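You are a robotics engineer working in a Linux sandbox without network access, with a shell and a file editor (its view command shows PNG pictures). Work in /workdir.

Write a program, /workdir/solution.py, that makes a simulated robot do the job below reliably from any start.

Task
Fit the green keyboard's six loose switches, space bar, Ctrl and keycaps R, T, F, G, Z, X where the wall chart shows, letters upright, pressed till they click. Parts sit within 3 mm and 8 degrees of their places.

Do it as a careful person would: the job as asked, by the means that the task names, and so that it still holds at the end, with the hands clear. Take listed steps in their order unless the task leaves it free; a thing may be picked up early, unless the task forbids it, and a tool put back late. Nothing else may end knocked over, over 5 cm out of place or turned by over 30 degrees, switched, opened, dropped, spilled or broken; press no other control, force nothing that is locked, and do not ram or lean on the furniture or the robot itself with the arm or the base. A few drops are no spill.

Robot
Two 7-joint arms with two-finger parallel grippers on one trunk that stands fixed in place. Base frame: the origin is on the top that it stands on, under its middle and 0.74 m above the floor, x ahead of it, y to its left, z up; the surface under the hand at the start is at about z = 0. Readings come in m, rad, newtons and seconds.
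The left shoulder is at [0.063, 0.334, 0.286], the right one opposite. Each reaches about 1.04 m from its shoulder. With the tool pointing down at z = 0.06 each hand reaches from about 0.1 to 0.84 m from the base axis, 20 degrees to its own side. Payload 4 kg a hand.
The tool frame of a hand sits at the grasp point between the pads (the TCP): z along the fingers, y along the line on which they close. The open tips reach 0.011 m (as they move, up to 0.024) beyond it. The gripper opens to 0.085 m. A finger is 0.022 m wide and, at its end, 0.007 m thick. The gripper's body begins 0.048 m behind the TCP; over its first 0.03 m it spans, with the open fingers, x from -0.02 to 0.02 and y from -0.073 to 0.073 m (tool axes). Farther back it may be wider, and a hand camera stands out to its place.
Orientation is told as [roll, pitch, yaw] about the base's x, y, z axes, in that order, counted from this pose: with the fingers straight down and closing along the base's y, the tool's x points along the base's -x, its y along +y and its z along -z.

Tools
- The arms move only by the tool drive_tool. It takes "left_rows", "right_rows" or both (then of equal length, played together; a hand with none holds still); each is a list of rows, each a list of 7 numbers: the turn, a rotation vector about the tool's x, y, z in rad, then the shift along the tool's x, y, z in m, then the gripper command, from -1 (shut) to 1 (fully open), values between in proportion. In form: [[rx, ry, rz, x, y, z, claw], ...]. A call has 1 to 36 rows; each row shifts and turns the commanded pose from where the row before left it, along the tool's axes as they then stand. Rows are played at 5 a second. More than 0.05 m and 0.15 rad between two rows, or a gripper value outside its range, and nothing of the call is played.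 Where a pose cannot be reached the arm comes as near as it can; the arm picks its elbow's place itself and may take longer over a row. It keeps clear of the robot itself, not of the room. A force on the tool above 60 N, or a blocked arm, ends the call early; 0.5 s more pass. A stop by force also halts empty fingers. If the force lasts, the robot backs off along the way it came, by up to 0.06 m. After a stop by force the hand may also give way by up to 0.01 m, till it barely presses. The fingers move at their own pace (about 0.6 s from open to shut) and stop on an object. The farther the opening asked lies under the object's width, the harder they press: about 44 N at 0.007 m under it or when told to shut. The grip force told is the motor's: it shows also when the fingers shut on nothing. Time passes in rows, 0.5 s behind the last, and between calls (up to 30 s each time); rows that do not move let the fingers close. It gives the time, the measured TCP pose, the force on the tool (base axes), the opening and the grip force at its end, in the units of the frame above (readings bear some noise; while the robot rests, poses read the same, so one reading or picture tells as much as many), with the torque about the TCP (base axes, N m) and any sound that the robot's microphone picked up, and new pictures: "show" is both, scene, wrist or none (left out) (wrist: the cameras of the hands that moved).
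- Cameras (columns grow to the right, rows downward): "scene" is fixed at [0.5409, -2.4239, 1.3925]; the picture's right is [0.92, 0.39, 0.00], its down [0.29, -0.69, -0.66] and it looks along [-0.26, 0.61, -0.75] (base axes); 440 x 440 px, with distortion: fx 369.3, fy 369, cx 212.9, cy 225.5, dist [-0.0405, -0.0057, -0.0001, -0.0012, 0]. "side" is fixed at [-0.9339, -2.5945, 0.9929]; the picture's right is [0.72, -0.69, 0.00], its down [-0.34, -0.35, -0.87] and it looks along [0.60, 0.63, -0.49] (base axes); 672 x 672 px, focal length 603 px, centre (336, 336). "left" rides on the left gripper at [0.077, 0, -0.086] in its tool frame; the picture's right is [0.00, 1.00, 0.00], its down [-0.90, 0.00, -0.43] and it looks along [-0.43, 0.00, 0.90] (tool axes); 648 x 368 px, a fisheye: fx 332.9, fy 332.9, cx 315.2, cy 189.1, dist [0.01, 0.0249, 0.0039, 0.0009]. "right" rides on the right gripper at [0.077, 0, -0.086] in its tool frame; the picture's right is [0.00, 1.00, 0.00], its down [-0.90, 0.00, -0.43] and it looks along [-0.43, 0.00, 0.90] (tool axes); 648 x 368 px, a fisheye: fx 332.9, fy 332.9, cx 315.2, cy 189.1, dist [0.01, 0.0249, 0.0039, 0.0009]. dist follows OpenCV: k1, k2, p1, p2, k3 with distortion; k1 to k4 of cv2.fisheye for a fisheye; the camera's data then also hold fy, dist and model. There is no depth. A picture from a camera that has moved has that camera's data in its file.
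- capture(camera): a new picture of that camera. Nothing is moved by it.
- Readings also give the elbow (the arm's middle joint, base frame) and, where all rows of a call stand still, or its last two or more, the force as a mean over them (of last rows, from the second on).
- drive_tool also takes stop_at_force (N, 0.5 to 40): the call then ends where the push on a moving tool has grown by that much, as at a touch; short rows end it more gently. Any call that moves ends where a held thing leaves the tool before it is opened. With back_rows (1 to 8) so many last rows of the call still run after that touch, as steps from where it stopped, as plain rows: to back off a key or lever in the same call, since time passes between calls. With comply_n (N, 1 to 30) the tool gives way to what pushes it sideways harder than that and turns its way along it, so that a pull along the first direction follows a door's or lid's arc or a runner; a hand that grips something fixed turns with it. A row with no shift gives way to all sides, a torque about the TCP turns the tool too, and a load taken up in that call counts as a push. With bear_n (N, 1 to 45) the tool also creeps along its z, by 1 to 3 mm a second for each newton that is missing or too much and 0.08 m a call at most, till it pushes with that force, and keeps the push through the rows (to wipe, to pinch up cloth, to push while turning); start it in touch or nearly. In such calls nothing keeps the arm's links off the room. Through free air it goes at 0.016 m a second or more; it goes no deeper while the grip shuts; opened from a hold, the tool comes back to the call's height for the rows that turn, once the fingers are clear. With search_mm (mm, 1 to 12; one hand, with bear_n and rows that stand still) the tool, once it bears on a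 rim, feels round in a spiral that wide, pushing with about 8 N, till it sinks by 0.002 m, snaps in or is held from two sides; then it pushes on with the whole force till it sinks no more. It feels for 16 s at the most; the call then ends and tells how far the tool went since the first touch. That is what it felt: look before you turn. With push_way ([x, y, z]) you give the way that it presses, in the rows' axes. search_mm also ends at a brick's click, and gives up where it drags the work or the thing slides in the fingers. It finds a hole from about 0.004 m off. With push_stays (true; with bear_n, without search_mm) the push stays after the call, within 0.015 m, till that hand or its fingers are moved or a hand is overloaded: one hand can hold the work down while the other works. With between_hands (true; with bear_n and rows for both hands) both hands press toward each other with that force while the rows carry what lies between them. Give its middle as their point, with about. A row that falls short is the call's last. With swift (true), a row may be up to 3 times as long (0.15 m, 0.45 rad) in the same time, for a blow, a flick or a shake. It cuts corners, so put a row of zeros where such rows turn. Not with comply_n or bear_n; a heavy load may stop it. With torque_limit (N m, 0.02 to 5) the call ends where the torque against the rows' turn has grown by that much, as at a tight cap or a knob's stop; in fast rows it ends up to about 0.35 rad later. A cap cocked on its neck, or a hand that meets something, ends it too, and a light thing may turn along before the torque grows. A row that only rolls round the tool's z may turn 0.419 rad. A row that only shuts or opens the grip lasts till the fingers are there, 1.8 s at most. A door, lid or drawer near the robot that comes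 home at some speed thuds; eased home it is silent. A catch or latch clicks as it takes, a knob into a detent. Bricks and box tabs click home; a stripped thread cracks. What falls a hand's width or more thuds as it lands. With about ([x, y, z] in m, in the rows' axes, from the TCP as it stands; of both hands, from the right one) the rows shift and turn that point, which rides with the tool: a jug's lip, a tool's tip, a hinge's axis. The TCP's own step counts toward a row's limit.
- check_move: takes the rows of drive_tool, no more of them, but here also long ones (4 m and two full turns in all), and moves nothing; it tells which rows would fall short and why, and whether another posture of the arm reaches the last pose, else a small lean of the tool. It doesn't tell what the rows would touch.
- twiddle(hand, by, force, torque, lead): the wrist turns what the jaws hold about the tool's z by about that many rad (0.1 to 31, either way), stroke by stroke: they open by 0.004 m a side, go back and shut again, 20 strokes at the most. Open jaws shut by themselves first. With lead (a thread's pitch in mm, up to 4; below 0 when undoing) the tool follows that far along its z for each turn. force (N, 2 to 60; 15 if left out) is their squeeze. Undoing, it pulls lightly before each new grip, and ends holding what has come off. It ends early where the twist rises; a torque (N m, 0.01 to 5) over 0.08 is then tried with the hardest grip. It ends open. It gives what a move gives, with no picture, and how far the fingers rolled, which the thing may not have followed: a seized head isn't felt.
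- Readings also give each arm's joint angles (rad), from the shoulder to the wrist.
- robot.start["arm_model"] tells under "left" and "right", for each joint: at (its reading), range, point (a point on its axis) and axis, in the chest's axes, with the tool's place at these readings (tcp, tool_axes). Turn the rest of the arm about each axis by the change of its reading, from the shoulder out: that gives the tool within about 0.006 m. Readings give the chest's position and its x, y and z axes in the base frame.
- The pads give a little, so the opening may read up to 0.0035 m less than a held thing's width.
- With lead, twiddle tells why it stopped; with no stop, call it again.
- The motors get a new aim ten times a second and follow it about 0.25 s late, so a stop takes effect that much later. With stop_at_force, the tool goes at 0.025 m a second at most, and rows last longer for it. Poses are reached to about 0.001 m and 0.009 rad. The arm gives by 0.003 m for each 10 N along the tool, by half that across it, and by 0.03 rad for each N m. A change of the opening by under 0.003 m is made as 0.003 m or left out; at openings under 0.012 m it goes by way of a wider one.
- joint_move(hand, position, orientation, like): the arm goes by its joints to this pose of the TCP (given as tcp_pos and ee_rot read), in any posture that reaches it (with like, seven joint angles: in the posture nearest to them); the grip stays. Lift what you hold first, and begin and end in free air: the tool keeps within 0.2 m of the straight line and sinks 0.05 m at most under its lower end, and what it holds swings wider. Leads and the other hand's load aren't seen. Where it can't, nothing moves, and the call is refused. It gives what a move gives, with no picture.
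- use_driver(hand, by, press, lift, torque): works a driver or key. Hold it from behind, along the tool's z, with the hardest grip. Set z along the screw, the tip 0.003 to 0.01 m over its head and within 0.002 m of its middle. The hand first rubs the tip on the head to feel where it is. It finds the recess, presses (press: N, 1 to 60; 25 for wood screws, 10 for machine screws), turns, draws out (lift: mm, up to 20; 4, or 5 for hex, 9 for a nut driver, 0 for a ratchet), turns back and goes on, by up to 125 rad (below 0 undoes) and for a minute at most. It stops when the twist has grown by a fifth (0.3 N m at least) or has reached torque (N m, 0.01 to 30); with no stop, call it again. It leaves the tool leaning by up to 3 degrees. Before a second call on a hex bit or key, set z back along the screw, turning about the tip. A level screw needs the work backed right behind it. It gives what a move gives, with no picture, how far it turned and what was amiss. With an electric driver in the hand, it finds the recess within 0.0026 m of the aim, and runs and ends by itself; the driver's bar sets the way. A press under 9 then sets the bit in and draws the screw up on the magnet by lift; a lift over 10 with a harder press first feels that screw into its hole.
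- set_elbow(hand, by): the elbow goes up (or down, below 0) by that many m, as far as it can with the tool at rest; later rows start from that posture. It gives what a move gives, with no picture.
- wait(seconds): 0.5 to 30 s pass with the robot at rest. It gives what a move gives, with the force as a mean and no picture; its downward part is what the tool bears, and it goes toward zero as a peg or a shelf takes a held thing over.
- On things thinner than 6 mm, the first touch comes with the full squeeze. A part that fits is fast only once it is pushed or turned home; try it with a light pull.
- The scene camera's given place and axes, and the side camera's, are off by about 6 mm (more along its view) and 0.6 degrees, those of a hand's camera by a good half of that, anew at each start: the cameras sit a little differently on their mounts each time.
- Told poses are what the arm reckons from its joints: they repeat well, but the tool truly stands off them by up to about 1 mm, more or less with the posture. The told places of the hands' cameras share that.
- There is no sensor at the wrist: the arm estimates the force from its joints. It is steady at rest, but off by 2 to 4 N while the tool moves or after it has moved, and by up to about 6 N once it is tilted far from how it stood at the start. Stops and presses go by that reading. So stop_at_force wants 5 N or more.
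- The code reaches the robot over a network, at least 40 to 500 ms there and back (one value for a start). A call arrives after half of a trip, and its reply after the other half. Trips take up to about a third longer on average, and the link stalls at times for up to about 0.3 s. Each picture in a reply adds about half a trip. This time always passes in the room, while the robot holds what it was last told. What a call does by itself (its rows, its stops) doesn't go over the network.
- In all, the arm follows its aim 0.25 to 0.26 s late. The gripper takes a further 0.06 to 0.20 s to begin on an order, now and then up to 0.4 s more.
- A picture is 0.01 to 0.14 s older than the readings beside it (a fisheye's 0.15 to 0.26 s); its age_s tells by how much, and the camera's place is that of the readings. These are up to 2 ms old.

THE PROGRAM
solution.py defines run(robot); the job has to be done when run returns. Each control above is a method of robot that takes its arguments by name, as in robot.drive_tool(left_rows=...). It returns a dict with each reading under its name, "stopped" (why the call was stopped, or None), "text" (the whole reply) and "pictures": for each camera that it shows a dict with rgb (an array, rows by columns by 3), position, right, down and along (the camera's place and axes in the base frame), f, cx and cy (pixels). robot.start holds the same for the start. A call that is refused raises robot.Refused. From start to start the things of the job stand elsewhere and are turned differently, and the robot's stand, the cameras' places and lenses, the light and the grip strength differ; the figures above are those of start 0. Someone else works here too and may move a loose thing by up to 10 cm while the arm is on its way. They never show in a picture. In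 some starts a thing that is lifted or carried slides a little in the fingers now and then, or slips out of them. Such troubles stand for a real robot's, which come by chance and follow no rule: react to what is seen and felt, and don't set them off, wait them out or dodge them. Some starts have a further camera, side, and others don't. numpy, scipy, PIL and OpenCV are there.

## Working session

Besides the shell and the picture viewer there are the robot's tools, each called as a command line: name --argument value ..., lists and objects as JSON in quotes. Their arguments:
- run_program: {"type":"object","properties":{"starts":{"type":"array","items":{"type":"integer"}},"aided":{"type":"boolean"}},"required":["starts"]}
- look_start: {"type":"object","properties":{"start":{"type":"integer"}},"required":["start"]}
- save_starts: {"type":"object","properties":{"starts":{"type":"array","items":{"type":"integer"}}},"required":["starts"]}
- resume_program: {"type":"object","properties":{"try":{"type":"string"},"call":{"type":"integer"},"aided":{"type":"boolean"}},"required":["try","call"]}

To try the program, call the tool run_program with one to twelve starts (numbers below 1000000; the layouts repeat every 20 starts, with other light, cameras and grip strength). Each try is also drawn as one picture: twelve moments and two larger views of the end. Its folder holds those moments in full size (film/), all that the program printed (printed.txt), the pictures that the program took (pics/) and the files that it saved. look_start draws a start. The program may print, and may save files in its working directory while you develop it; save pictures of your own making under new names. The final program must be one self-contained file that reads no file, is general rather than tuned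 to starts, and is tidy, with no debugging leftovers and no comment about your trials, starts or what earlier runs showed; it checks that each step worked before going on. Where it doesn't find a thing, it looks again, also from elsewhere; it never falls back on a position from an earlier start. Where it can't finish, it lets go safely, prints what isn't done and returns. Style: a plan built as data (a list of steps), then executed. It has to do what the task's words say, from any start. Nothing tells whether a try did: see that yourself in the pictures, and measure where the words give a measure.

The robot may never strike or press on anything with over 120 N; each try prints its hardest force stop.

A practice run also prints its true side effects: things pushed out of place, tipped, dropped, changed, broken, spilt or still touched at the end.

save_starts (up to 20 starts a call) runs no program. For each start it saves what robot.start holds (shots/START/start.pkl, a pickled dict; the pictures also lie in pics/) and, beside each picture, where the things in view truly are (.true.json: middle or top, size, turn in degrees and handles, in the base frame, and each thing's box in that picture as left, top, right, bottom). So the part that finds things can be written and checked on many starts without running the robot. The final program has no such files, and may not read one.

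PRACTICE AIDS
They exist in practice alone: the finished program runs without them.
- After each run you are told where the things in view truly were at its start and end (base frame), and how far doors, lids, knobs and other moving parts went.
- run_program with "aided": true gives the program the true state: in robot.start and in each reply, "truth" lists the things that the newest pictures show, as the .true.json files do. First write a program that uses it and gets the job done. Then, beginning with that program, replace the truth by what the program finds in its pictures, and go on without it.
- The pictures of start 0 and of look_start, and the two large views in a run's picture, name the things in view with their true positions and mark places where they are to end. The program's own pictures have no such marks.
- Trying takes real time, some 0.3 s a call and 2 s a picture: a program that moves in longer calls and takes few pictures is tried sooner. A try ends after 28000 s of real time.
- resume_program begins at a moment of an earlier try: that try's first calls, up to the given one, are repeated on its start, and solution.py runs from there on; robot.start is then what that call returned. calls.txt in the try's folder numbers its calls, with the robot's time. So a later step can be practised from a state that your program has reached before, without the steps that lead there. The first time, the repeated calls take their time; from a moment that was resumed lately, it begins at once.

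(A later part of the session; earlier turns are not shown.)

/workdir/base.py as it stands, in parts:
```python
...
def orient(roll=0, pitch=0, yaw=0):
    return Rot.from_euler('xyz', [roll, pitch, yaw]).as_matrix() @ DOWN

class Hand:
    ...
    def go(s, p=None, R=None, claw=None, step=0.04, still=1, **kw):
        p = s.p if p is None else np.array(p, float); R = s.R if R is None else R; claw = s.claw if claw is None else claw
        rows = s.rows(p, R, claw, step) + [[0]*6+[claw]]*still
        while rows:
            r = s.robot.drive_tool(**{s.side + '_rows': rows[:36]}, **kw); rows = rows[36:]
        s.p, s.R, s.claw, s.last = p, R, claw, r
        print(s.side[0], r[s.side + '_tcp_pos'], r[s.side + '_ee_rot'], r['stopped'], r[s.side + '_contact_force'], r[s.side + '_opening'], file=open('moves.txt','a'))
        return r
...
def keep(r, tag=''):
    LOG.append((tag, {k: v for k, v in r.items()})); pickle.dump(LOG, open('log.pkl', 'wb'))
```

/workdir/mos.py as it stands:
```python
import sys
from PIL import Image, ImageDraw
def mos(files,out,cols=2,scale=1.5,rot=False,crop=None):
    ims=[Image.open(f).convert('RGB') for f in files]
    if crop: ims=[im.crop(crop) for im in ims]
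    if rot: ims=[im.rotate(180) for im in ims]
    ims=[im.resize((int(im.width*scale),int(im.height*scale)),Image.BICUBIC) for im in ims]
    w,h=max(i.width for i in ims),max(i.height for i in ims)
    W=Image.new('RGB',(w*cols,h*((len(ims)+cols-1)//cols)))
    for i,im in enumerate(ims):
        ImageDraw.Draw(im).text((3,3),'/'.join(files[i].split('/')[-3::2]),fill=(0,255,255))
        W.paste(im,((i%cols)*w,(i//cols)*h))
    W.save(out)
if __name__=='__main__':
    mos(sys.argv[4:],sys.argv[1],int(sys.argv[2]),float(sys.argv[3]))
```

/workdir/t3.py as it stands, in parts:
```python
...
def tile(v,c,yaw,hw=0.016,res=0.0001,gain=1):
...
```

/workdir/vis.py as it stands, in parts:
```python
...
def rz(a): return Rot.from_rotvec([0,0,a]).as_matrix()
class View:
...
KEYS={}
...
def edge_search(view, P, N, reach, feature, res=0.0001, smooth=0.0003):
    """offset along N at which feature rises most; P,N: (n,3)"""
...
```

View /workdir/v/a.png

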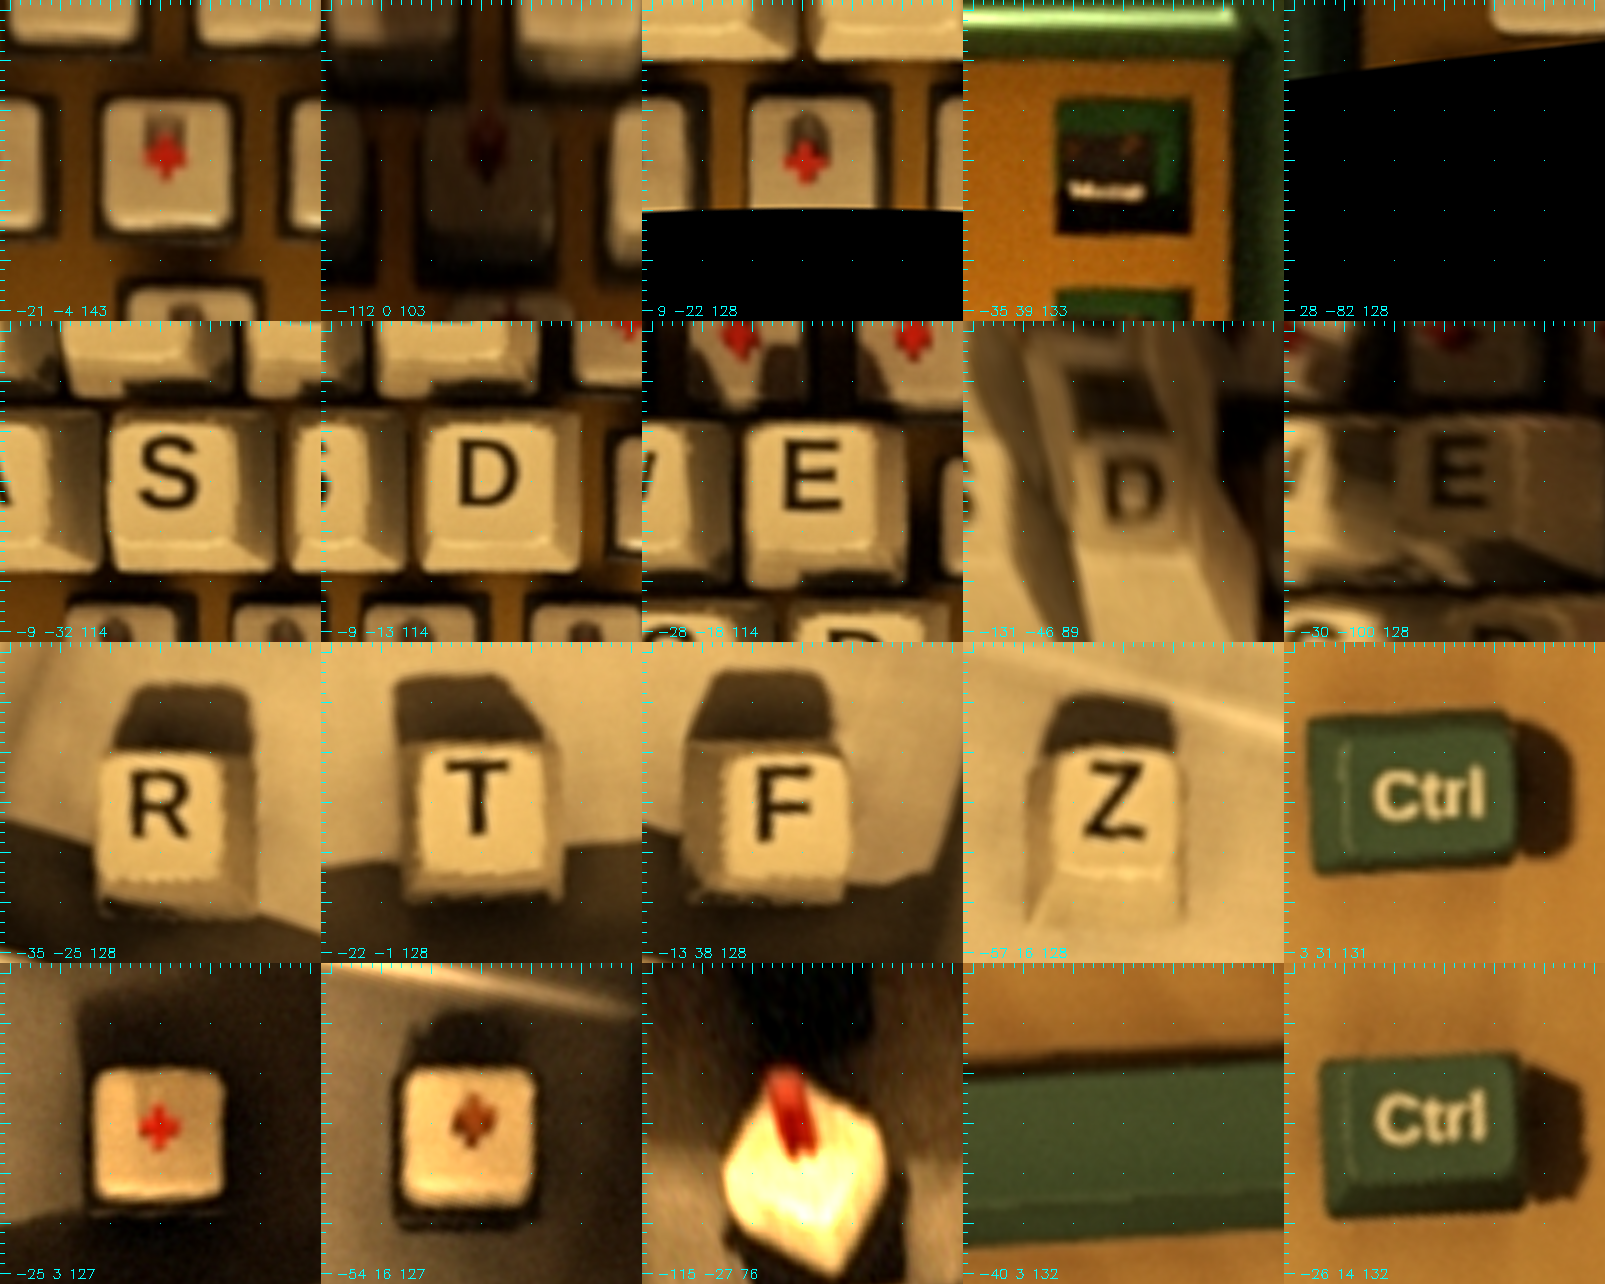

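```bash
cd /workdir
cat > exlib.py <<'EOF'
CAL = np.array([1.94,-0.83,-7.31,-1.94,3.47,4.46,274.42,90.63,13.56,52.97])*1e-3
BIAS = np.array([-0.00015,0.00078,-0.0002])
TIP = 0.024
def claw(w): return float(np.clip(w/0.0425-1,-1,1))
class H(Hand):
    def meas(s):
        return np.array(s.last[s.side+'_tcp_pos'])+BIAS, orient(*s.last[s.side+'_ee_rot'])
    def tip(s):
        p,R=s.meas(); return p+R[:,2]*TIP
    def to(s,tip,R=None,fine=0,**kw):
        R=s.R if R is None else R; tip=np.array(tip,float)
        r=s.go(tip-R[:,2]*TIP-BIAS+s.corr,R,**kw)
        if r['stopped']: s.p=np.array(r[s.side+'_tcp_pos']); s.corr=np.zeros(3)
        for i in range(fine):
            e=tip-s.tip()
            if np.hypot(*e[:2])<0.0002 and abs(e[2])<0.0003: break
            s.corr=s.corr+e*0.8; r=s.go(tip-R[:,2]*TIP-BIAS+s.corr,R)
        return r
    corr=np.zeros(3)
    def say(s,t):
        r=s.last; extra=[l for l in r['text'].split('\n') if not l.startswith(('left','right_','chest','time','right joints'))]
        print(t,np.round(s.tip()*1e3,1),'F',r[s.side+'_contact_force'],'w',r[s.side+'_opening'],r[s.side+'_grip_force'],[e[:150] for e in extra])
    def view(s,tag=''):
        r=s.go(still=2,show='wrist'); keep(r,tag); return View(r['pictures'][s.side],CAL[:6])
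def key(n,z): p=CAL[6:9]+rz(CAL[9])@KEYS[n]; p[2]=z; return p
def fit_box(v,c,yaw,half,feat,zlow=None):
    x=np.array([c[0],c[1],yaw])
    D=np.array([[1,0,0],[-1,0,0],[0,1,0],[0,-1,0.]]); N0=np.repeat(D,7,0); S=np.tile(np.linspace(-0.004,0.004,7),4)[:,None]*np.cross(N0,[0,0,1])
    for reach in (0.002,0.001,0.001):
        R=rz(x[2]); N=N0@R.T; P=(N0*half+S)@R.T+[x[0],x[1],c[2]]
        off,g=edge_search(v,P,-N,reach,feat)
        A=np.column_stack([N[:,0],N[:,1],np.cross((S@R.T),N)[:,2],np.ones(len(N))])
        s=least_squares(lambda y:(A@y+off)*(g>0),np.zeros(4),loss='cauchy',f_scale=0.0002,x_scale=[1e-3,1e-3,0.1,1e-3]); x+=s.x[:3]
    return np.array([x[0],x[1],c[2]]),x[2]
def truths(r,word,near):
    return [(t['name'][:6],t['centre'],t.get('yaw'),t.get('tilt'),t.get('foot_top_z'),t.get('now')) for t in r.get('truth',[]) if word in t['name'] and np.hypot(*(np.array(t['centre'][:2])-near[:2]))<0.03]
EOF
cat > ex.py <<'EOF'
def run(robot):
    L = Hand(robot, 'left'); h = H(robot, 'right')
    L.go([0.33, 0.45, 0.33], orient())
    ky=CAL[9]
    h.to([0.3,0,0.15],orient(0,0,ky),claw=-1)
    def probe(name,p,z0,z1,force=5):
        h.to([p[0],p[1],z0],fine=1); h.say(name+' above')
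        h.to([p[0],p[1],z1],step=0.001,stop_at_force=force,still=0); h.say(name); h.go(still=3); h.say(name)
        h.to([p[0],p[1],0.05])
    probe('plate',key('Enter',0)+[0,0.02,0],0.025,0.008)
    probe('rim',key('Back',0)+[0.016,0,0],0.03,0.01)
    probe('stem',key('N',0),0.03,0.012)
    for c,yaw in [((0.392,0.035,0.015),-96)]:
        h.to([c[0]+0.06,c[1],0.035],orient(),claw=1); v=h.view('sw')
        c,yaw=fit_box(v,np.array(c),np.radians(yaw+90),0.00645,lambda a:np.sqrt(np.maximum(a[...,1],0)+3)); print(c,np.degrees(yaw))
        h.to([c[0],c[1],0.04],orient(0,0,yaw),claw=claw(0.022))
        for z in (0.017,0.0135,0.012,0.0095,0.007):
            h.to([c[0],c[1],z],fine=2,step=0.01); h.say('sw at %g'%z)
            h.go(claw=-1,still=4); h.say('  shut'); h.view('swgrip'); h.go(claw=claw(0.022),still=3)
        h.to([c[0],c[1],0.05])
    c=np.array([0.38,0.184,0.014]); yaw=np.radians(-9)
    h.to([c[0],c[1],0.04],orient(0,0,yaw),claw=claw(0.024))
    for z in (0.0125,0.011,0.009,0.006):
        h.to([c[0],c[1],z],fine=2,step=0.01); h.say('cap at %g'%z)
        h.go(claw=-1,still=4); h.say('  shut'); h.view('capgrip'); h.go(claw=claw(0.024),still=3)
    h.to([c[0],c[1],0.05])
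EOF
cat > mk.sh <<'EOF'
(cat base.py; grep -v "^from base" vis.py; cat exlib.py ex.py) > solution.py
EOF
sh mk.sh
```

```text
(no output)
```

run_program --starts '[0]' --aided true

```text
start 0: the program ran to its end; ended at 118 s after 77 calls; force stops 0; side effects: none; picture: runs/006_start0/film.png
truly, at the start (base frame, m): red key switch middle [0.388, 0.069, 0.01], turned -118.0 degrees; red key switch middle [0.392, 0.035, 0.01], turned -96.0 degrees; red key switch middle [0.398, 0.003, 0.01], turned -85.0 degrees; red key switch middle [0.42, 0.073, 0.01], turned -69.0 degrees; brown key switch middle [0.424, 0.042, 0.01], turned -72.0 degrees; brown key switch middle [0.429, 0.006, 0.01], turned -74.0 degrees; letter keycap middle [0.384, 0.22, 0.009], turned -73.0 degrees; letter keycap middle [0.38, 0.184, 0.009], turned -99.0 degrees; letter keycap middle [0.379, 0.151, 0.009], turned -78.0 degrees; letter keycap middle [0.419, 0.217, 0.009], turned -93.0 degrees; letter keycap middle [0.417, 0.182, 0.009], turned -77.0 degrees; letter keycap middle [0.413, 0.146, 0.009], turned -84.0 degrees; space bar middle [0.442, -0.115, 0.005], turned -39.0 degrees; control keycap middle [0.331, -0.145, 0.005], turned 2.0 degrees; kettle lid middle [0.611, 0.404, 0.215], turned to -0.0 degrees (shut 0.0, open 82.0); kettle middle [0.61, 0.376, 0.114], turned -90.0 degrees
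truly, at the end (base frame, m): red key switch middle [0.378, 0.059, 0.01], turned -105.0 degrees; red key switch middle [0.396, 0.06, 0.01], turned -98.0 degrees; red key switch middle [0.394, -0.015, 0.01], turned -86.0 degrees; red key switch middle [0.417, 0.053, 0.01], turned -70.0 degrees; brown key switch middle [0.421, 0.024, 0.01], turned -73.0 degrees; brown key switch middle [0.425, -0.013, 0.01], turned -76.0 degrees; letter keycap middle [0.391, 0.217, 0.009], turned -96.0 degrees; letter keycap middle [0.378, 0.15, 0.012], turned 35.0 degrees; letter keycap middle [0.378, 0.135, 0.009], turned -105.0 degrees; letter keycap middle [0.42, 0.203, 0.009], turned -93.0 degrees; letter keycap middle [0.419, 0.168, 0.009], turned -80.0 degrees; letter keycap middle [0.414, 0.132, 0.009], turned -85.0 degrees; space bar middle [0.442, -0.115, 0.005], turned -39.0 degrees; control keycap middle [0.331, -0.145, 0.005], turned 2.0 degrees; keycap tray middle [0.4, 0.17, 0.009], turned -96.0 degrees; switch stem middle [0.303, 0.176, 0.021], slid to -0.0 (shut 0.0, open 0.003)
truly, parts that move: kettle lid turns from 0 (shut) to 82 (open) degrees: -0 at the start, -0 to -0 on the way, -0 at the end; close bracket key socket slides from 0 (shut) to 0 (open) mm: -0 at the start, -0 to -0 on the way, -0 at the end; open bracket key socket slides from 0 (shut) to 0 (open) mm: -0 at the start, -0 to -0 on the way, -0 at the end; quote key socket slides from 0 (shut) to 0 (open) mm: -0 at the start, -0 to -0 on the way, -0 at the end; back key socket slides from 0 (shut) to 0 (open) mm: -0 at the start, -0 to -0 on the way, -0 at the end; home key socket slides from 0 (shut) to 0 (open) mm: -0 at the start, -0 to -0 on the way, -0 at the end; switch stem slides from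 0 (shut) to 3 (open) mm: -0 at the start, -0 to 0.7 on the way, -0 at the end
plate above [280.2  -0.8  25.2] F [0.2, -1.4, 0.7] w 0.0 32.2 []
plate [280.7  -1.2  13.6] F [0.3, -1.1, 1.1] w 0.0 33.7 ["stopped in row 15 (right hand): the force on the tool changed by as much as was asked; the commanded pose now lies on the row's line, as far along as "]
plate [280.8  -1.2  13.6] F [0.2, -1.2, 1.1] w 0.0 32.5 []
rim above [334.5 -21.3  30.3] F [0.3, -0.9, -0.4] w 0.0 31.5 []
rim [334.2 -21.3  19.5] F [1.1, -0.9, 0.5] w 0.0 32.1 ["stopped in row 14 (right hand): the force on the tool changed by as much as was asked; the commanded pose now lies on the row's line, as far along as "]
rim [334.3 -21.2  19.5] F [1.3, -0.9, 0.1] w 0.0 31.9 []
stem above [255.4  94.2  29.5] F [1.0, -1.5, -0.2] w 0.0 32.6 []
stem [255.5  94.2  19.2] F [0.2, -1.2, 1.8] w 0.0 33.2 ["stopped in row 14 (right hand): the force on the tool changed by as much as was asked; the commanded pose now lies on the row's line, as far along as "]
stem [255.5  94.2  19.3] F [0.2, -1.3, 1.7] w 0.0 33.8 []
[0.39088051 0.03510471 0.015     ] -6.203395920186032
sw at 0.017 [391.   34.7  17.2] F [-0.2, -1.6, 0.3] w 0.0224 0.0 []
  shut [391.   34.7  17.3] F [0.3, -1.1, -0.3] w 0.0 32.7 ['heard: click', 'stopped in row 3 (right hand): the held thing left the tool; the commanded pose is now the measured one']
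sw at 0.0135 [390.8  35.1  14.3] F [0.7, -1.0, 4.6] w 0.022 0.4 []
  shut [391.1  35.5  14.2] F [-0.3, -1.2, 4.8] w 0.0 33.8 []
sw at 0.012 [391.1  35.7  13.9] F [-0.8, -0.2, 11.2] w 0.0224 1.0 []
  shut [391.   34.6  14.2] F [-1.2, -2.2, 13.4] w 0.0 33.6 []
sw at 0.0095 [391.9  37.7  12.9] F [-1.1, 3.4, 22.2] w 0.0231 4.3 []
  shut [392.6  34.6  13.7] F [-1.5, 0.3, 26.1] w 0.0 34.0 []
sw at 0.007 [390.8  30.7   3.8] F [4.1, 5.0, 24.9] w 0.0224 9.0 []
  shut [390.7  30.7   3.9] F [4.0, 4.6, 24.9] w 0.022 32.7 []
cap at 0.0125 [380.5 181.8  12. ] F [-1.9, -9.3, 27.9] w 0.024 5.1 []
  shut [380.9 185.   12.1] F [-0.6, -6.1, 25.4] w 0.0 33.8 []
cap at 0.011 [377.7 182.1   3.6] F [1.7, 1.0, 6.2] w 0.026 0.9 []
  shut [377.5 181.8   3.4] F [1.4, -0.7, 7.7] w 0.02 34.3 []
cap at 0.009 [379.3 184.5   9.8] F [-2.4, -2.2, 21.6] w 0.026 1.3 []
  shut [379.4 182.7   3.2] F [0.7, 0.2, 10.1] w 0.0 34.4 []
cap at 0.006 [379.2 182.5   3.3] F [-1.8, -3.5, 9.8] w 0.024 0.7 []
  shut [381.2 183.4   3.3] F [0.6, -1.5, 8.8] w 0.0 33.9 []
```

```bash
cd /workdir; python3 -c "
from mos import *
import glob
fs=sorted(glob.glob('runs/006_start0/pics/*_right.png'))[1:]
mos(fs[:9],'v/a.png',3,1.5,rot=True,crop=(120,60,520,368))
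"; sed -n 17,34p runs/006_start0/moves.txt | cut -c1-130
```

```text
r [0.2545, 0.094, 0.0748] [0.002, -0.002, 0.051] None [0.3, -0.4, -0.8] 0.0
r [0.4515, 0.0337, 0.0594] [-0.002, 0.0, -0.003] None [-0.7, 1.1, 0.2] 0.0847
r [0.4513, 0.0339, 0.0594] [-0.002, -0.002, -0.003] None [0.0, -0.1, -0.2] 0.0847
r [0.3903, 0.034, 0.0644] [-0.003, -0.003, -0.112] None [0.5, -0.7, -0.7] 0.0224
r [0.3906, 0.0351, 0.0411] [-0.003, -0.002, -0.112] None [0.4, -1.7, 1.0] 0.0224
r [0.3911, 0.034, 0.0415] [-0.003, -0.002, -0.112] None [0.1, -1.5, 0.5] 0.0224
r [0.3911, 0.034, 0.0414] [-0.003, -0.002, -0.112] None [-0.2, -1.6, 0.3] 0.0224
r [0.3911, 0.034, 0.0415] [-0.003, -0.002, -0.112] stopped in row 3 (right hand): the held thing left the tool; the commanded pose
r [0.3911, 0.034, 0.0415] [-0.003, -0.002, -0.112] None [0.3, -1.2, -0.1] 0.0
r [0.3911, 0.034, 0.0416] [-0.003, -0.002, -0.112] None [0.2, -1.2, -0.3] 0.022
r [0.3912, 0.0342, 0.0387] [-0.002, -0.002, -0.112] None [0.3, -1.0, 1.9] 0.022
r [0.3913, 0.0342, 0.0387] [-0.002, -0.002, -0.112] None [0.2, -1.3, 2.7] 0.022
r [0.3909, 0.0343, 0.0385] [0.0, -0.003, -0.112] None [0.7, -1.0, 4.6] 0.022
r [0.3911, 0.0347, 0.0384] [0.002, -0.005, -0.114] None [-0.3, -1.2, 4.8] 0.0
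r [0.3912, 0.0347, 0.0384] [0.002, -0.005, -0.114] None [0.1, -1.1, 4.2] 0.0
r [0.3907, 0.0349, 0.0381] [0.004, -0.007, -0.113] None [0.6, -2.2, 6.8] 0.022
r [0.391, 0.0354, 0.0378] [0.007, -0.007, -0.113] None [0.9, -1.7, 6.0] 0.022
r [0.3911, 0.0352, 0.0382] [0.004, -0.007, -0.112] None [-0.6, -0.5, 9.5] 0.022
```

View /workdir/v/a.png

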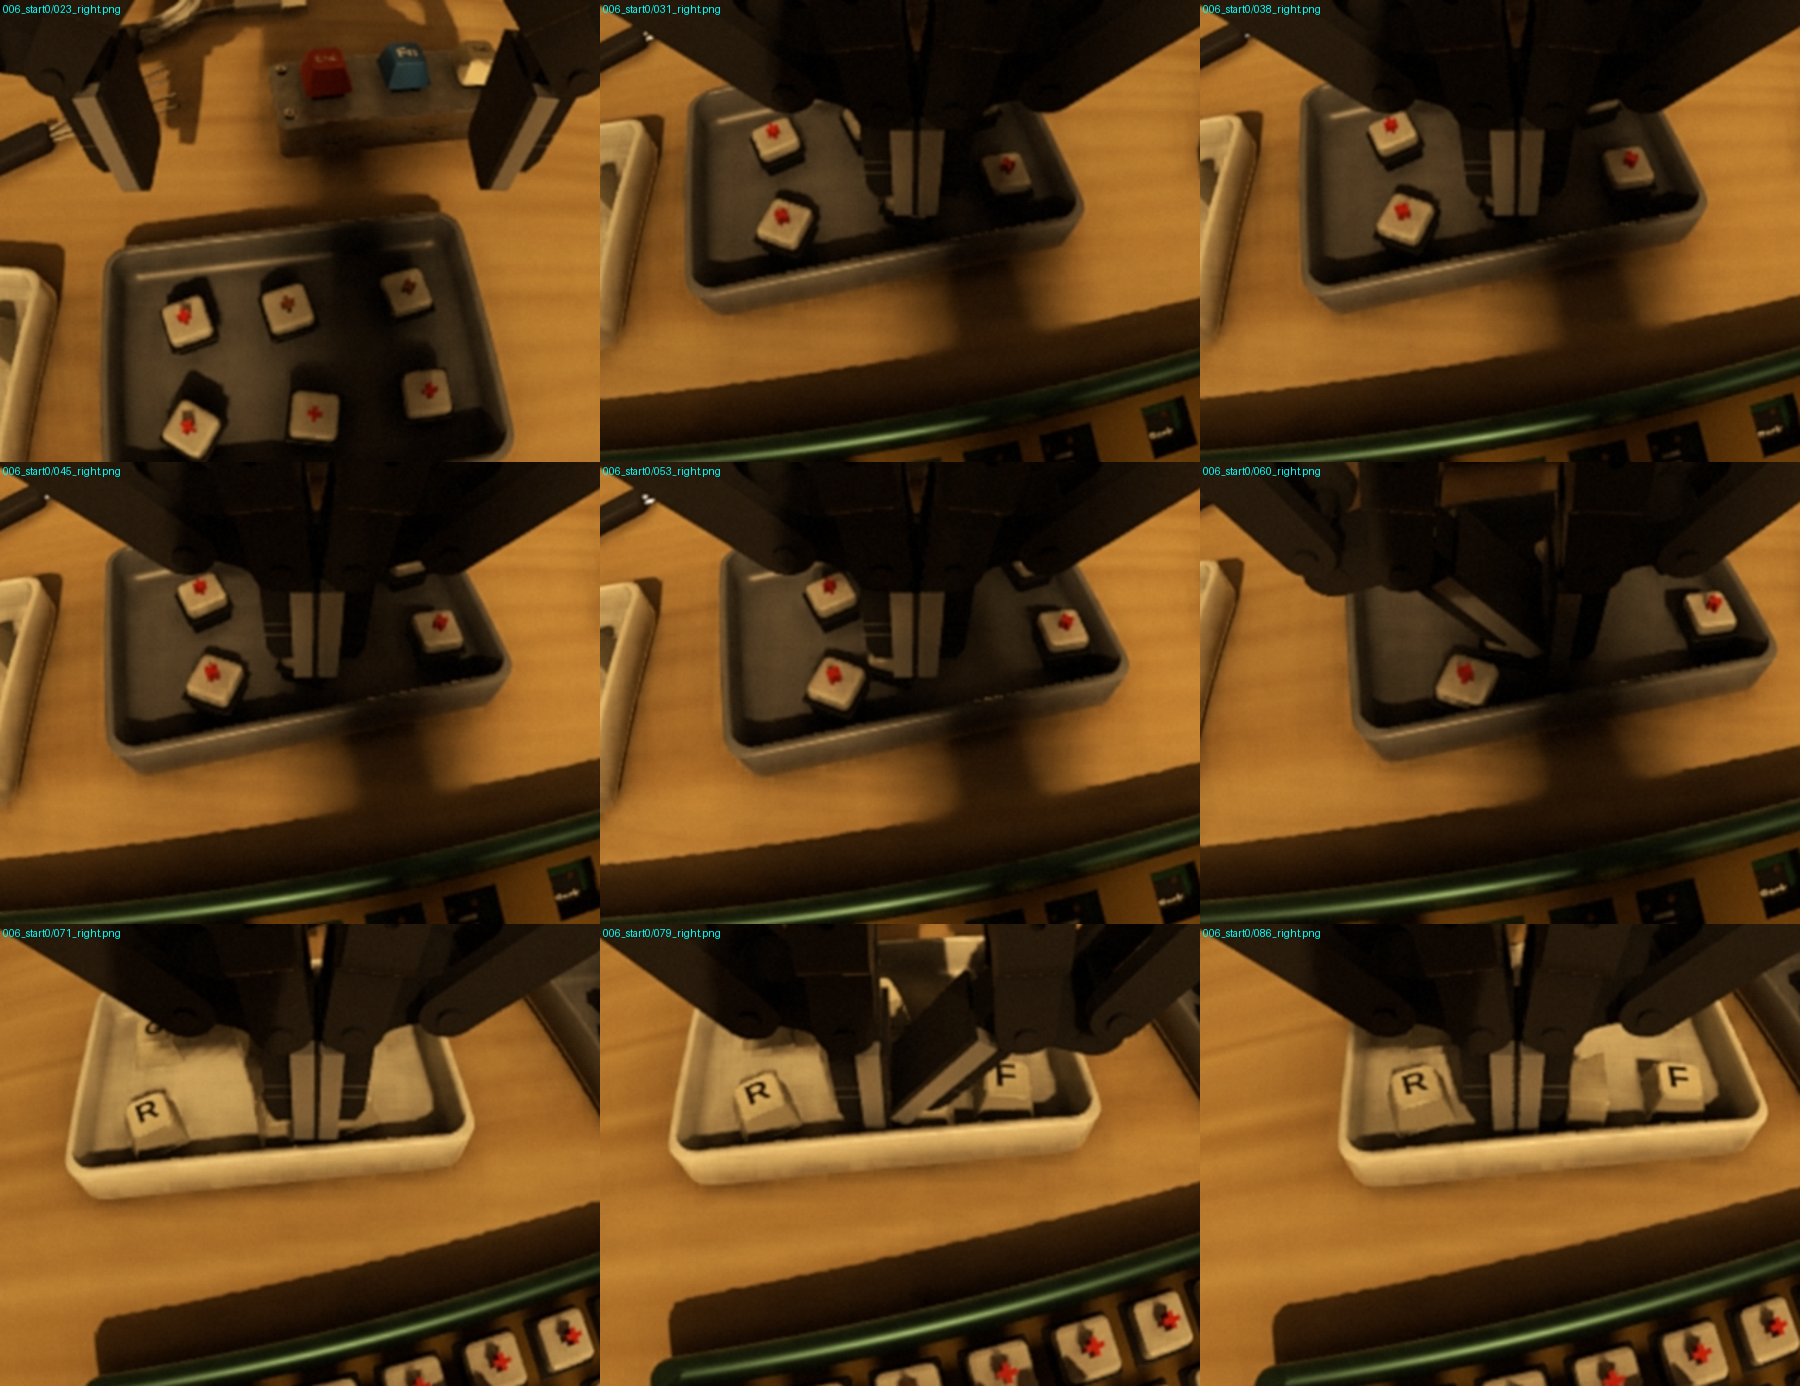

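```bash
cd /workdir; python3 - <<'EOF'
s=open('exlib.py').read()
s=s.replace("s.corr=s.corr+e*0.8;","s.corr=np.clip(s.corr+e*0.8,-0.0015,0.0015);")
open('exlib.py','w').write(s)
EOF
cat > ex.py <<'EOF'
def run(robot):
    L = Hand(robot, 'left'); h = H(robot, 'right')
    L.go([0.33, 0.45, 0.33], orient())
    ky=CAL[9]
    h.to([0.4,0,0.15],orient(0,0,0))
    for c,yaw,name,ty in [((0.392,0.035,0.0145),-96,'Back',0),((0.398,0.003,0.0145),-85,'0',-np.pi/2)]:
        h.to([c[0]+0.06,c[1],0.05],orient(),claw=1); h.to([c[0]+0.06,c[1],0.035]); v=h.view('sw')
        c,yaw=fit_box(v,np.array(c),np.radians(yaw+90),0.00645,lambda a:np.sqrt(np.maximum(a[...,1],0)+3)); print(c,np.degrees(yaw))
        h.to([c[0],c[1],0.04],orient(0,0,yaw),claw=claw(0.021))
        h.to([c[0],c[1],0.0115],fine=2,step=0.01); h.say('sw')
        h.go(claw=claw(0.009),still=4); h.say('  shut'); h.view('swgrip')
        h.to([c[0],c[1],0.04],step=0.01); h.say(' lifted'); h.view('held')
        p=key(name,0.045); h.to(p,orient(0,0,ky+ty)); h.view('above')
        p[2]=0.024; h.to(p,fine=3,step=0.01); h.say(' above %s'%np.round(p*1e3,1))
        for z in (0.022,0.021,0.020):
            p[2]=z; h.to(p,step=0.001,still=2); h.say('  z %g'%z)
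        h.view('down')
        h.go(claw=claw(0.017),still=3); h.say('  open')
        p[2]=0.04; h.to(p,step=0.005); h.view('after'); print(truths(h.last,'key switch',p))
        h.go(claw=-1,still=2); h.say(' shut')
        p[0]-=0.003 if ty==0 else 0
        p[2]=0.03; h.to(p,fine=1)
        p[2]=0.012; h.to(p,step=0.001,stop_at_force=6,still=0); h.say('  touch')
        for i in range(6):
            h.go(h.p-[0,0,0.001],still=2); h.say('  press')
        p[2]=0.04; h.to(p,step=0.01); h.to(p+[0.03,0,0.01],claw=1); h.view('after'); print(truths(h.last,'key switch',p))
EOF
sh mk.sh
```

```text
(no output)
```

run_program --starts '[0]' --aided true

```text
start 0: the program ran to its end; ended at 103 s after 76 calls; force stops 0; side effects: none; picture: runs/007_start0/film.png
truly, at the start (base frame, m): red key switch middle [0.388, 0.069, 0.01], turned -118.0 degrees; red key switch middle [0.392, 0.035, 0.01], turned -96.0 degrees; red key switch middle [0.398, 0.003, 0.01], turned -85.0 degrees; red key switch middle [0.42, 0.073, 0.01], turned -69.0 degrees; brown key switch middle [0.424, 0.042, 0.01], turned -72.0 degrees; brown key switch middle [0.429, 0.006, 0.01], turned -74.0 degrees; letter keycap middle [0.384, 0.22, 0.009], turned -73.0 degrees; letter keycap middle [0.38, 0.184, 0.009], turned -99.0 degrees; letter keycap middle [0.379, 0.151, 0.009], turned -78.0 degrees; letter keycap middle [0.419, 0.217, 0.009], turned -93.0 degrees; letter keycap middle [0.417, 0.182, 0.009], turned -77.0 degrees; letter keycap middle [0.413, 0.146, 0.009], turned -84.0 degrees; space bar middle [0.442, -0.115, 0.005], turned -39.0 degrees; control keycap middle [0.331, -0.145, 0.005], turned 2.0 degrees; kettle lid middle [0.611, 0.404, 0.215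], turned to -0.0 degrees (shut 0.0, open 82.0); kettle middle [0.61, 0.376, 0.114], turned -90.0 degrees
truly, at the end (base frame, m): red key switch middle [0.389, 0.074, 0.01], turned -118.0 degrees; red key switch middle [0.319, -0.022, 0.014], turned -87.0 degrees; red key switch middle [0.315, 0.044, 0.015], turned -177.0 degrees; red key switch middle [0.421, 0.078, 0.01], turned -68.0 degrees; brown key switch middle [0.425, 0.048, 0.01], turned -72.0 degrees; brown key switch middle [0.43, 0.011, 0.01], turned -74.0 degrees; letter keycap middle [0.384, 0.22, 0.009], turned -73.0 degrees; letter keycap middle [0.38, 0.184, 0.009], turned -99.0 degrees; letter keycap middle [0.379, 0.151, 0.009], turned -78.0 degrees; letter keycap middle [0.419, 0.217, 0.009], turned -93.0 degrees; letter keycap middle [0.417, 0.182, 0.009], turned -77.0 degrees; letter keycap middle [0.413, 0.146, 0.009], turned -84.0 degrees; space bar middle [0.442, -0.115, 0.005], turned -39.0 degrees; control keycap middle [0.331, -0.145, 0.005], turned 2.0 degrees; switch stem middle [0.315, 0.044, 0.023], slid to -0.0 (shut 0.0, open 0.003); switch stem middle [0.314, 0.063, 0.021], slid to -0.0 (shut 0.0, open 0.003)
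truly, parts that move: kettle lid turns from 0 (shut) to 82 (open) degrees: -0 at the start, -0 to -0 on the way, -0 at the end; switch stem slides from 0 (shut) to 3 (open) mm: -0 at the start, -0 to 3.2 on the way, -0 at the end; back key socket slides from 0 (shut) to 0 (open) mm: -0 at the start, -0 to 0.3 on the way, -0 at the end; home key socket slides from 0 (shut) to 0 (open) mm: -0 at the start, -0 to -0 on the way, -0 at the end; zero key socket slides from 0 (shut) to 0 (open) mm: -0 at the start, -0 to -0 on the way, -0 at the end
4. ] [319.  -21.9  23.4] F [0.8, -0.2, 0.2] w 0.0128 21.2 []
  z 0.022 [318.  -21.8  22.1] F [1.0, -1.0, 1.2] w 0.0128 21.7 []
  z 0.021 [318.1 -22.   21.1] F [1.3, -1.5, 0.5] w 0.0128 21.7 []
  z 0.02 [318.1 -21.7  20. ] F [0.3, -1.6, 0.1] w 0.0128 21.5 []
  open [318.1 -21.7  20. ] F [0.4, -1.7, 0.1] w 0.0172 0.1 []
[('red ke', [0.319, -0.022, 0.015], -87.0, 0, [0.01, 0.021], None)]
 shut [318.2 -21.6  39.5] F [0.4, -0.8, -1.2] w 0.0 33.2 []
  touch [315.6 -21.2  20.1] F [-0.4, -2.3, 1.2] w 0.0 33.7 ['heard: click', "stopped in row 14 (right hand): the force on the tool changed by as much as was asked; the commanded pose now lies on the row's line, as far along as "]
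  press [315.7 -21.1  20.1] F [-0.5, -2.2, 2.4] w 0.0 34.4 []
  press [315.8 -21.1  19.9] F [-0.5, -2.8, 4.5] w 0.0 34.3 []
  press [316.  -21.   19.8] F [-0.9, -3.5, 7.0] w 0.0 33.6 []
  press [315.9 -21.2  19.7] F [-1.5, -4.2, 9.1] w 0.0 34.1 []
  press [315.9 -21.1  19.6] F [-1.8, -4.3, 11.0] w 0.0 33.8 []
  press [315.7 -21.1  18.8] F [-1.4, -3.6, 12.6] w 0.0 33.8 ['heard: snap']
[('red ke', [0.318, -0.022, 0.014], -87.0, 0, [0.009, 0.02], None)]
[0.39683346 0.00309803 0.0145    ] 5.007466458647093
sw [397.    3.2  11.9] F [-0.3, -1.9, 2.7] w 0.0209 0.1 []
  shut [397.3   2.8  12.1] F [-0.2, -1.9, 2.8] w 0.0132 22.1 []
 lifted [397.1   3.6  39.7] F [-0.1, -1.2, -0.2] w 0.0132 21.9 []
 above [315.   45.1  24. ] [314.3  44.9  24. ] F [0.2, -0.6, 0.5] w 0.0132 21.3 []
  z 0.022 [314.4  45.   21.8] F [0.6, -1.0, 0.5] w 0.0128 22.1 []
  z 0.021 [314.5  45.1  21.8] F [-0.1, -1.5, 3.0] w 0.0128 22.0 []
  z 0.02 [314.6  45.2  21.7] F [0.0, -1.8, 5.1] w 0.0128 22.0 []
  open [314.6  45.2  21.8] F [0.9, -0.4, 0.2] w 0.0172 0.1 []
[('red ke', [0.315, 0.045, 0.017], -177.0, 22, [0.009, 0.025], None)]
 shut [314.3  44.6  39.4] F [0.8, -0.5, -0.3] w 0.0 34.2 []
  touch [314.8  44.6  23.6] F [0.9, -0.2, 1.5] w 0.0 34.0 ["stopped in row 11 (right hand): the force on the tool changed by as much as was asked; the commanded pose now lies on the row's line, as far along as "]
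  press [314.8  44.6  23.6] F [0.7, -0.7, 3.3] w 0.0 34.0 []
  press [314.8  44.6  23.5] F [0.1, -1.0, 5.5] w 0.0 33.7 []
  press [314.8  44.6  23.5] F [0.1, -1.8, 7.5] w 0.0 33.9 []
  press [314.8  44.6  23.4] F [-0.3, -2.3, 9.4] w 0.0 34.5 []
  press [314.8  44.6  23.3] F [-0.6, -2.6, 11.6] w 0.0 34.2 []
  press [314.9  44.6  23.3] F [-1.0, -3.4, 13.8] w 0.0 34.0 []
[('red ke', [0.315, 0.044, 0.015], -177.0, 0, [0.01, 0.021], None)]
```

```bash
cd /workdir; head -6 runs/007_start0/printed.txt; python3 -c "
from mos import *
import glob
fs=sorted(glob.glob('runs/007_start0/pics/*_right.png'))[1:]
print(len(fs))
mos([fs[i] for i in (1,2,4,5,6,8,11,12,13)],'v/a.png',3,3,rot=True,crop=(215,130,415,290))
"
```

```text
[0.39099601 0.03507842 0.0145    ] -5.635859320733026
sw [391.3  35.2  10.6] F [0.5, -0.8, 0.4] w 0.0209 0.1 []
  shut [391.3  35.1  11.5] F [1.5, -0.7, 0.6] w 0.0132 21.6 []
 lifted [391.5  35.4  39.4] F [0.4, -1.5, -1.2] w 0.0132 21.6 []
 above [318.5 -21.5  24. ] [319.  -21.9  23.4] F [0.8, -0.2, 0.2] w 0.0128 21.2 []
  z 0.022 [318.  -21.8  22.1] F [1.0, -1.0, 1.2] w 0.0128 21.7 []
14
```

View /workdir/v/a.png

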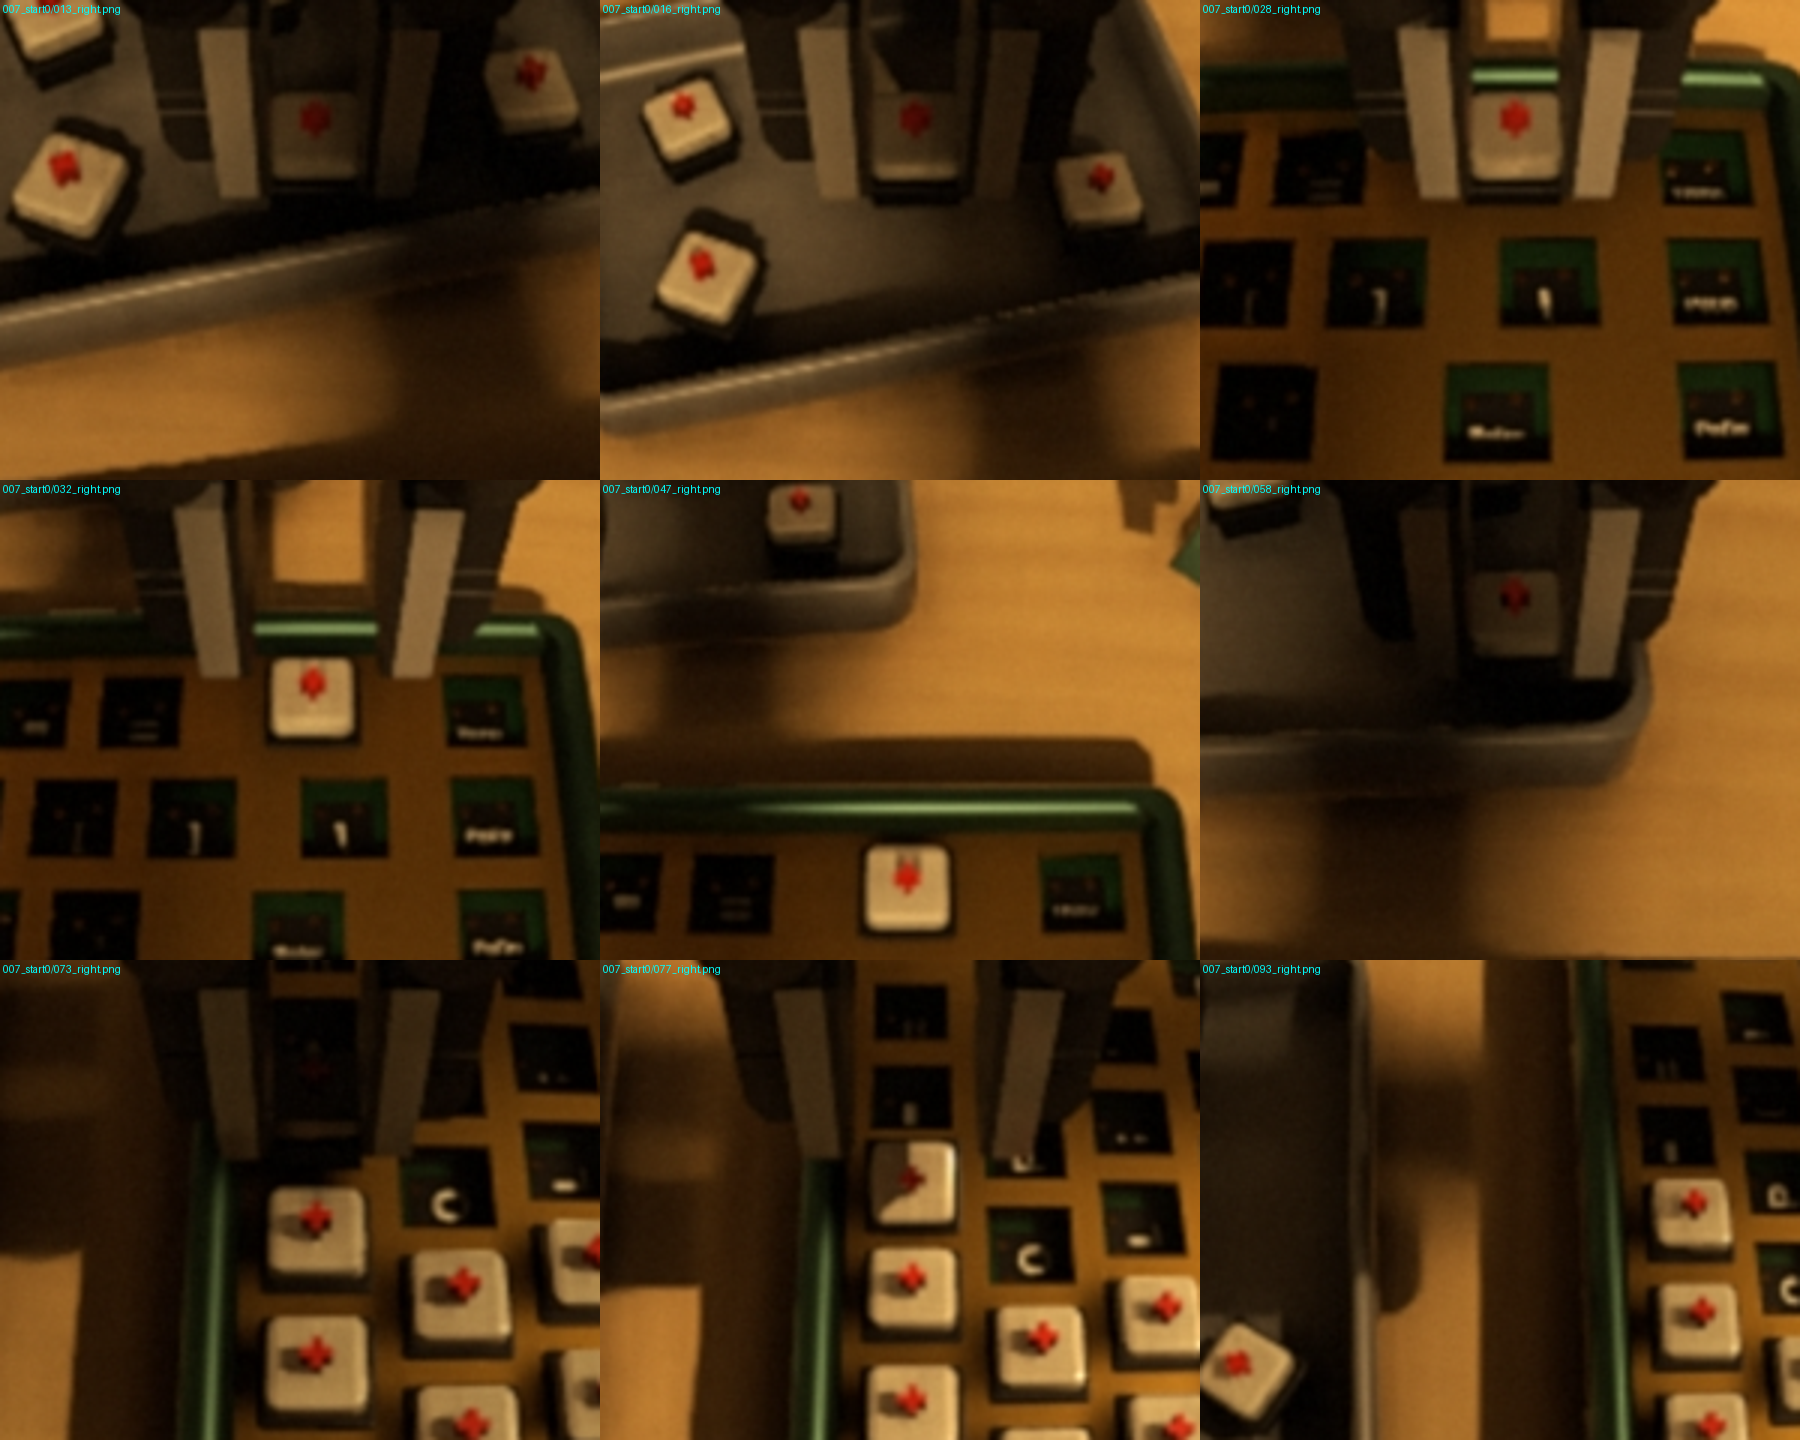

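```bash
cd /workdir
cat > ex.py <<'EOF'
def run(robot):
    L = Hand(robot, 'left'); h = H(robot, 'right')
    L.go([0.33, 0.45, 0.33], orient())
    ky=CAL[9]
    h.to([0.3,-0.12,0.1],orient(0,0,ky),claw=-1)
    def probe(name,p,z0,z1,force=5):
        h.to([p[0],p[1],z0],fine=1)
        h.to([p[0],p[1],z1],step=0.001,stop_at_force=force,still=0); print(name,np.round(rz(ky).T@(h.tip()-key('PgDn',0))*1e3,1),h.last['right_contact_force'],bool(h.last['stopped']))
        h.to([p[0],p[1],z0])
    for d in (20,22,23,24,25,26,27,28,30,32,34):
        probe(d,key('PgDn',0)+rz(ky)@[0,-d*1e-3,0],0.025,0.002)
    h.to([0.3,-0.12,0.1])
    h.go([0.42,-0.1,0.2],orient(0,-np.pi/2,0),claw=claw(0.016))
    L.go([0.40,0.2,0.33]); L.go([0.50,-0.1,0.33]); r=L.go([0.50,-0.1,0.245],show='wrist',still=3); keep(r)
    L.go([0.50,-0.1,0.36])
    h.go([0.42,-0.1,0.2],orient(0,-np.pi/2,0)@rz(np.pi/2))
    r=L.go([0.515,-0.1,0.26],show='wrist',still=3); keep(r)
    L.go([0.50,-0.1,0.36])
EOF
sh mk.sh
```

```text
(no output)
```

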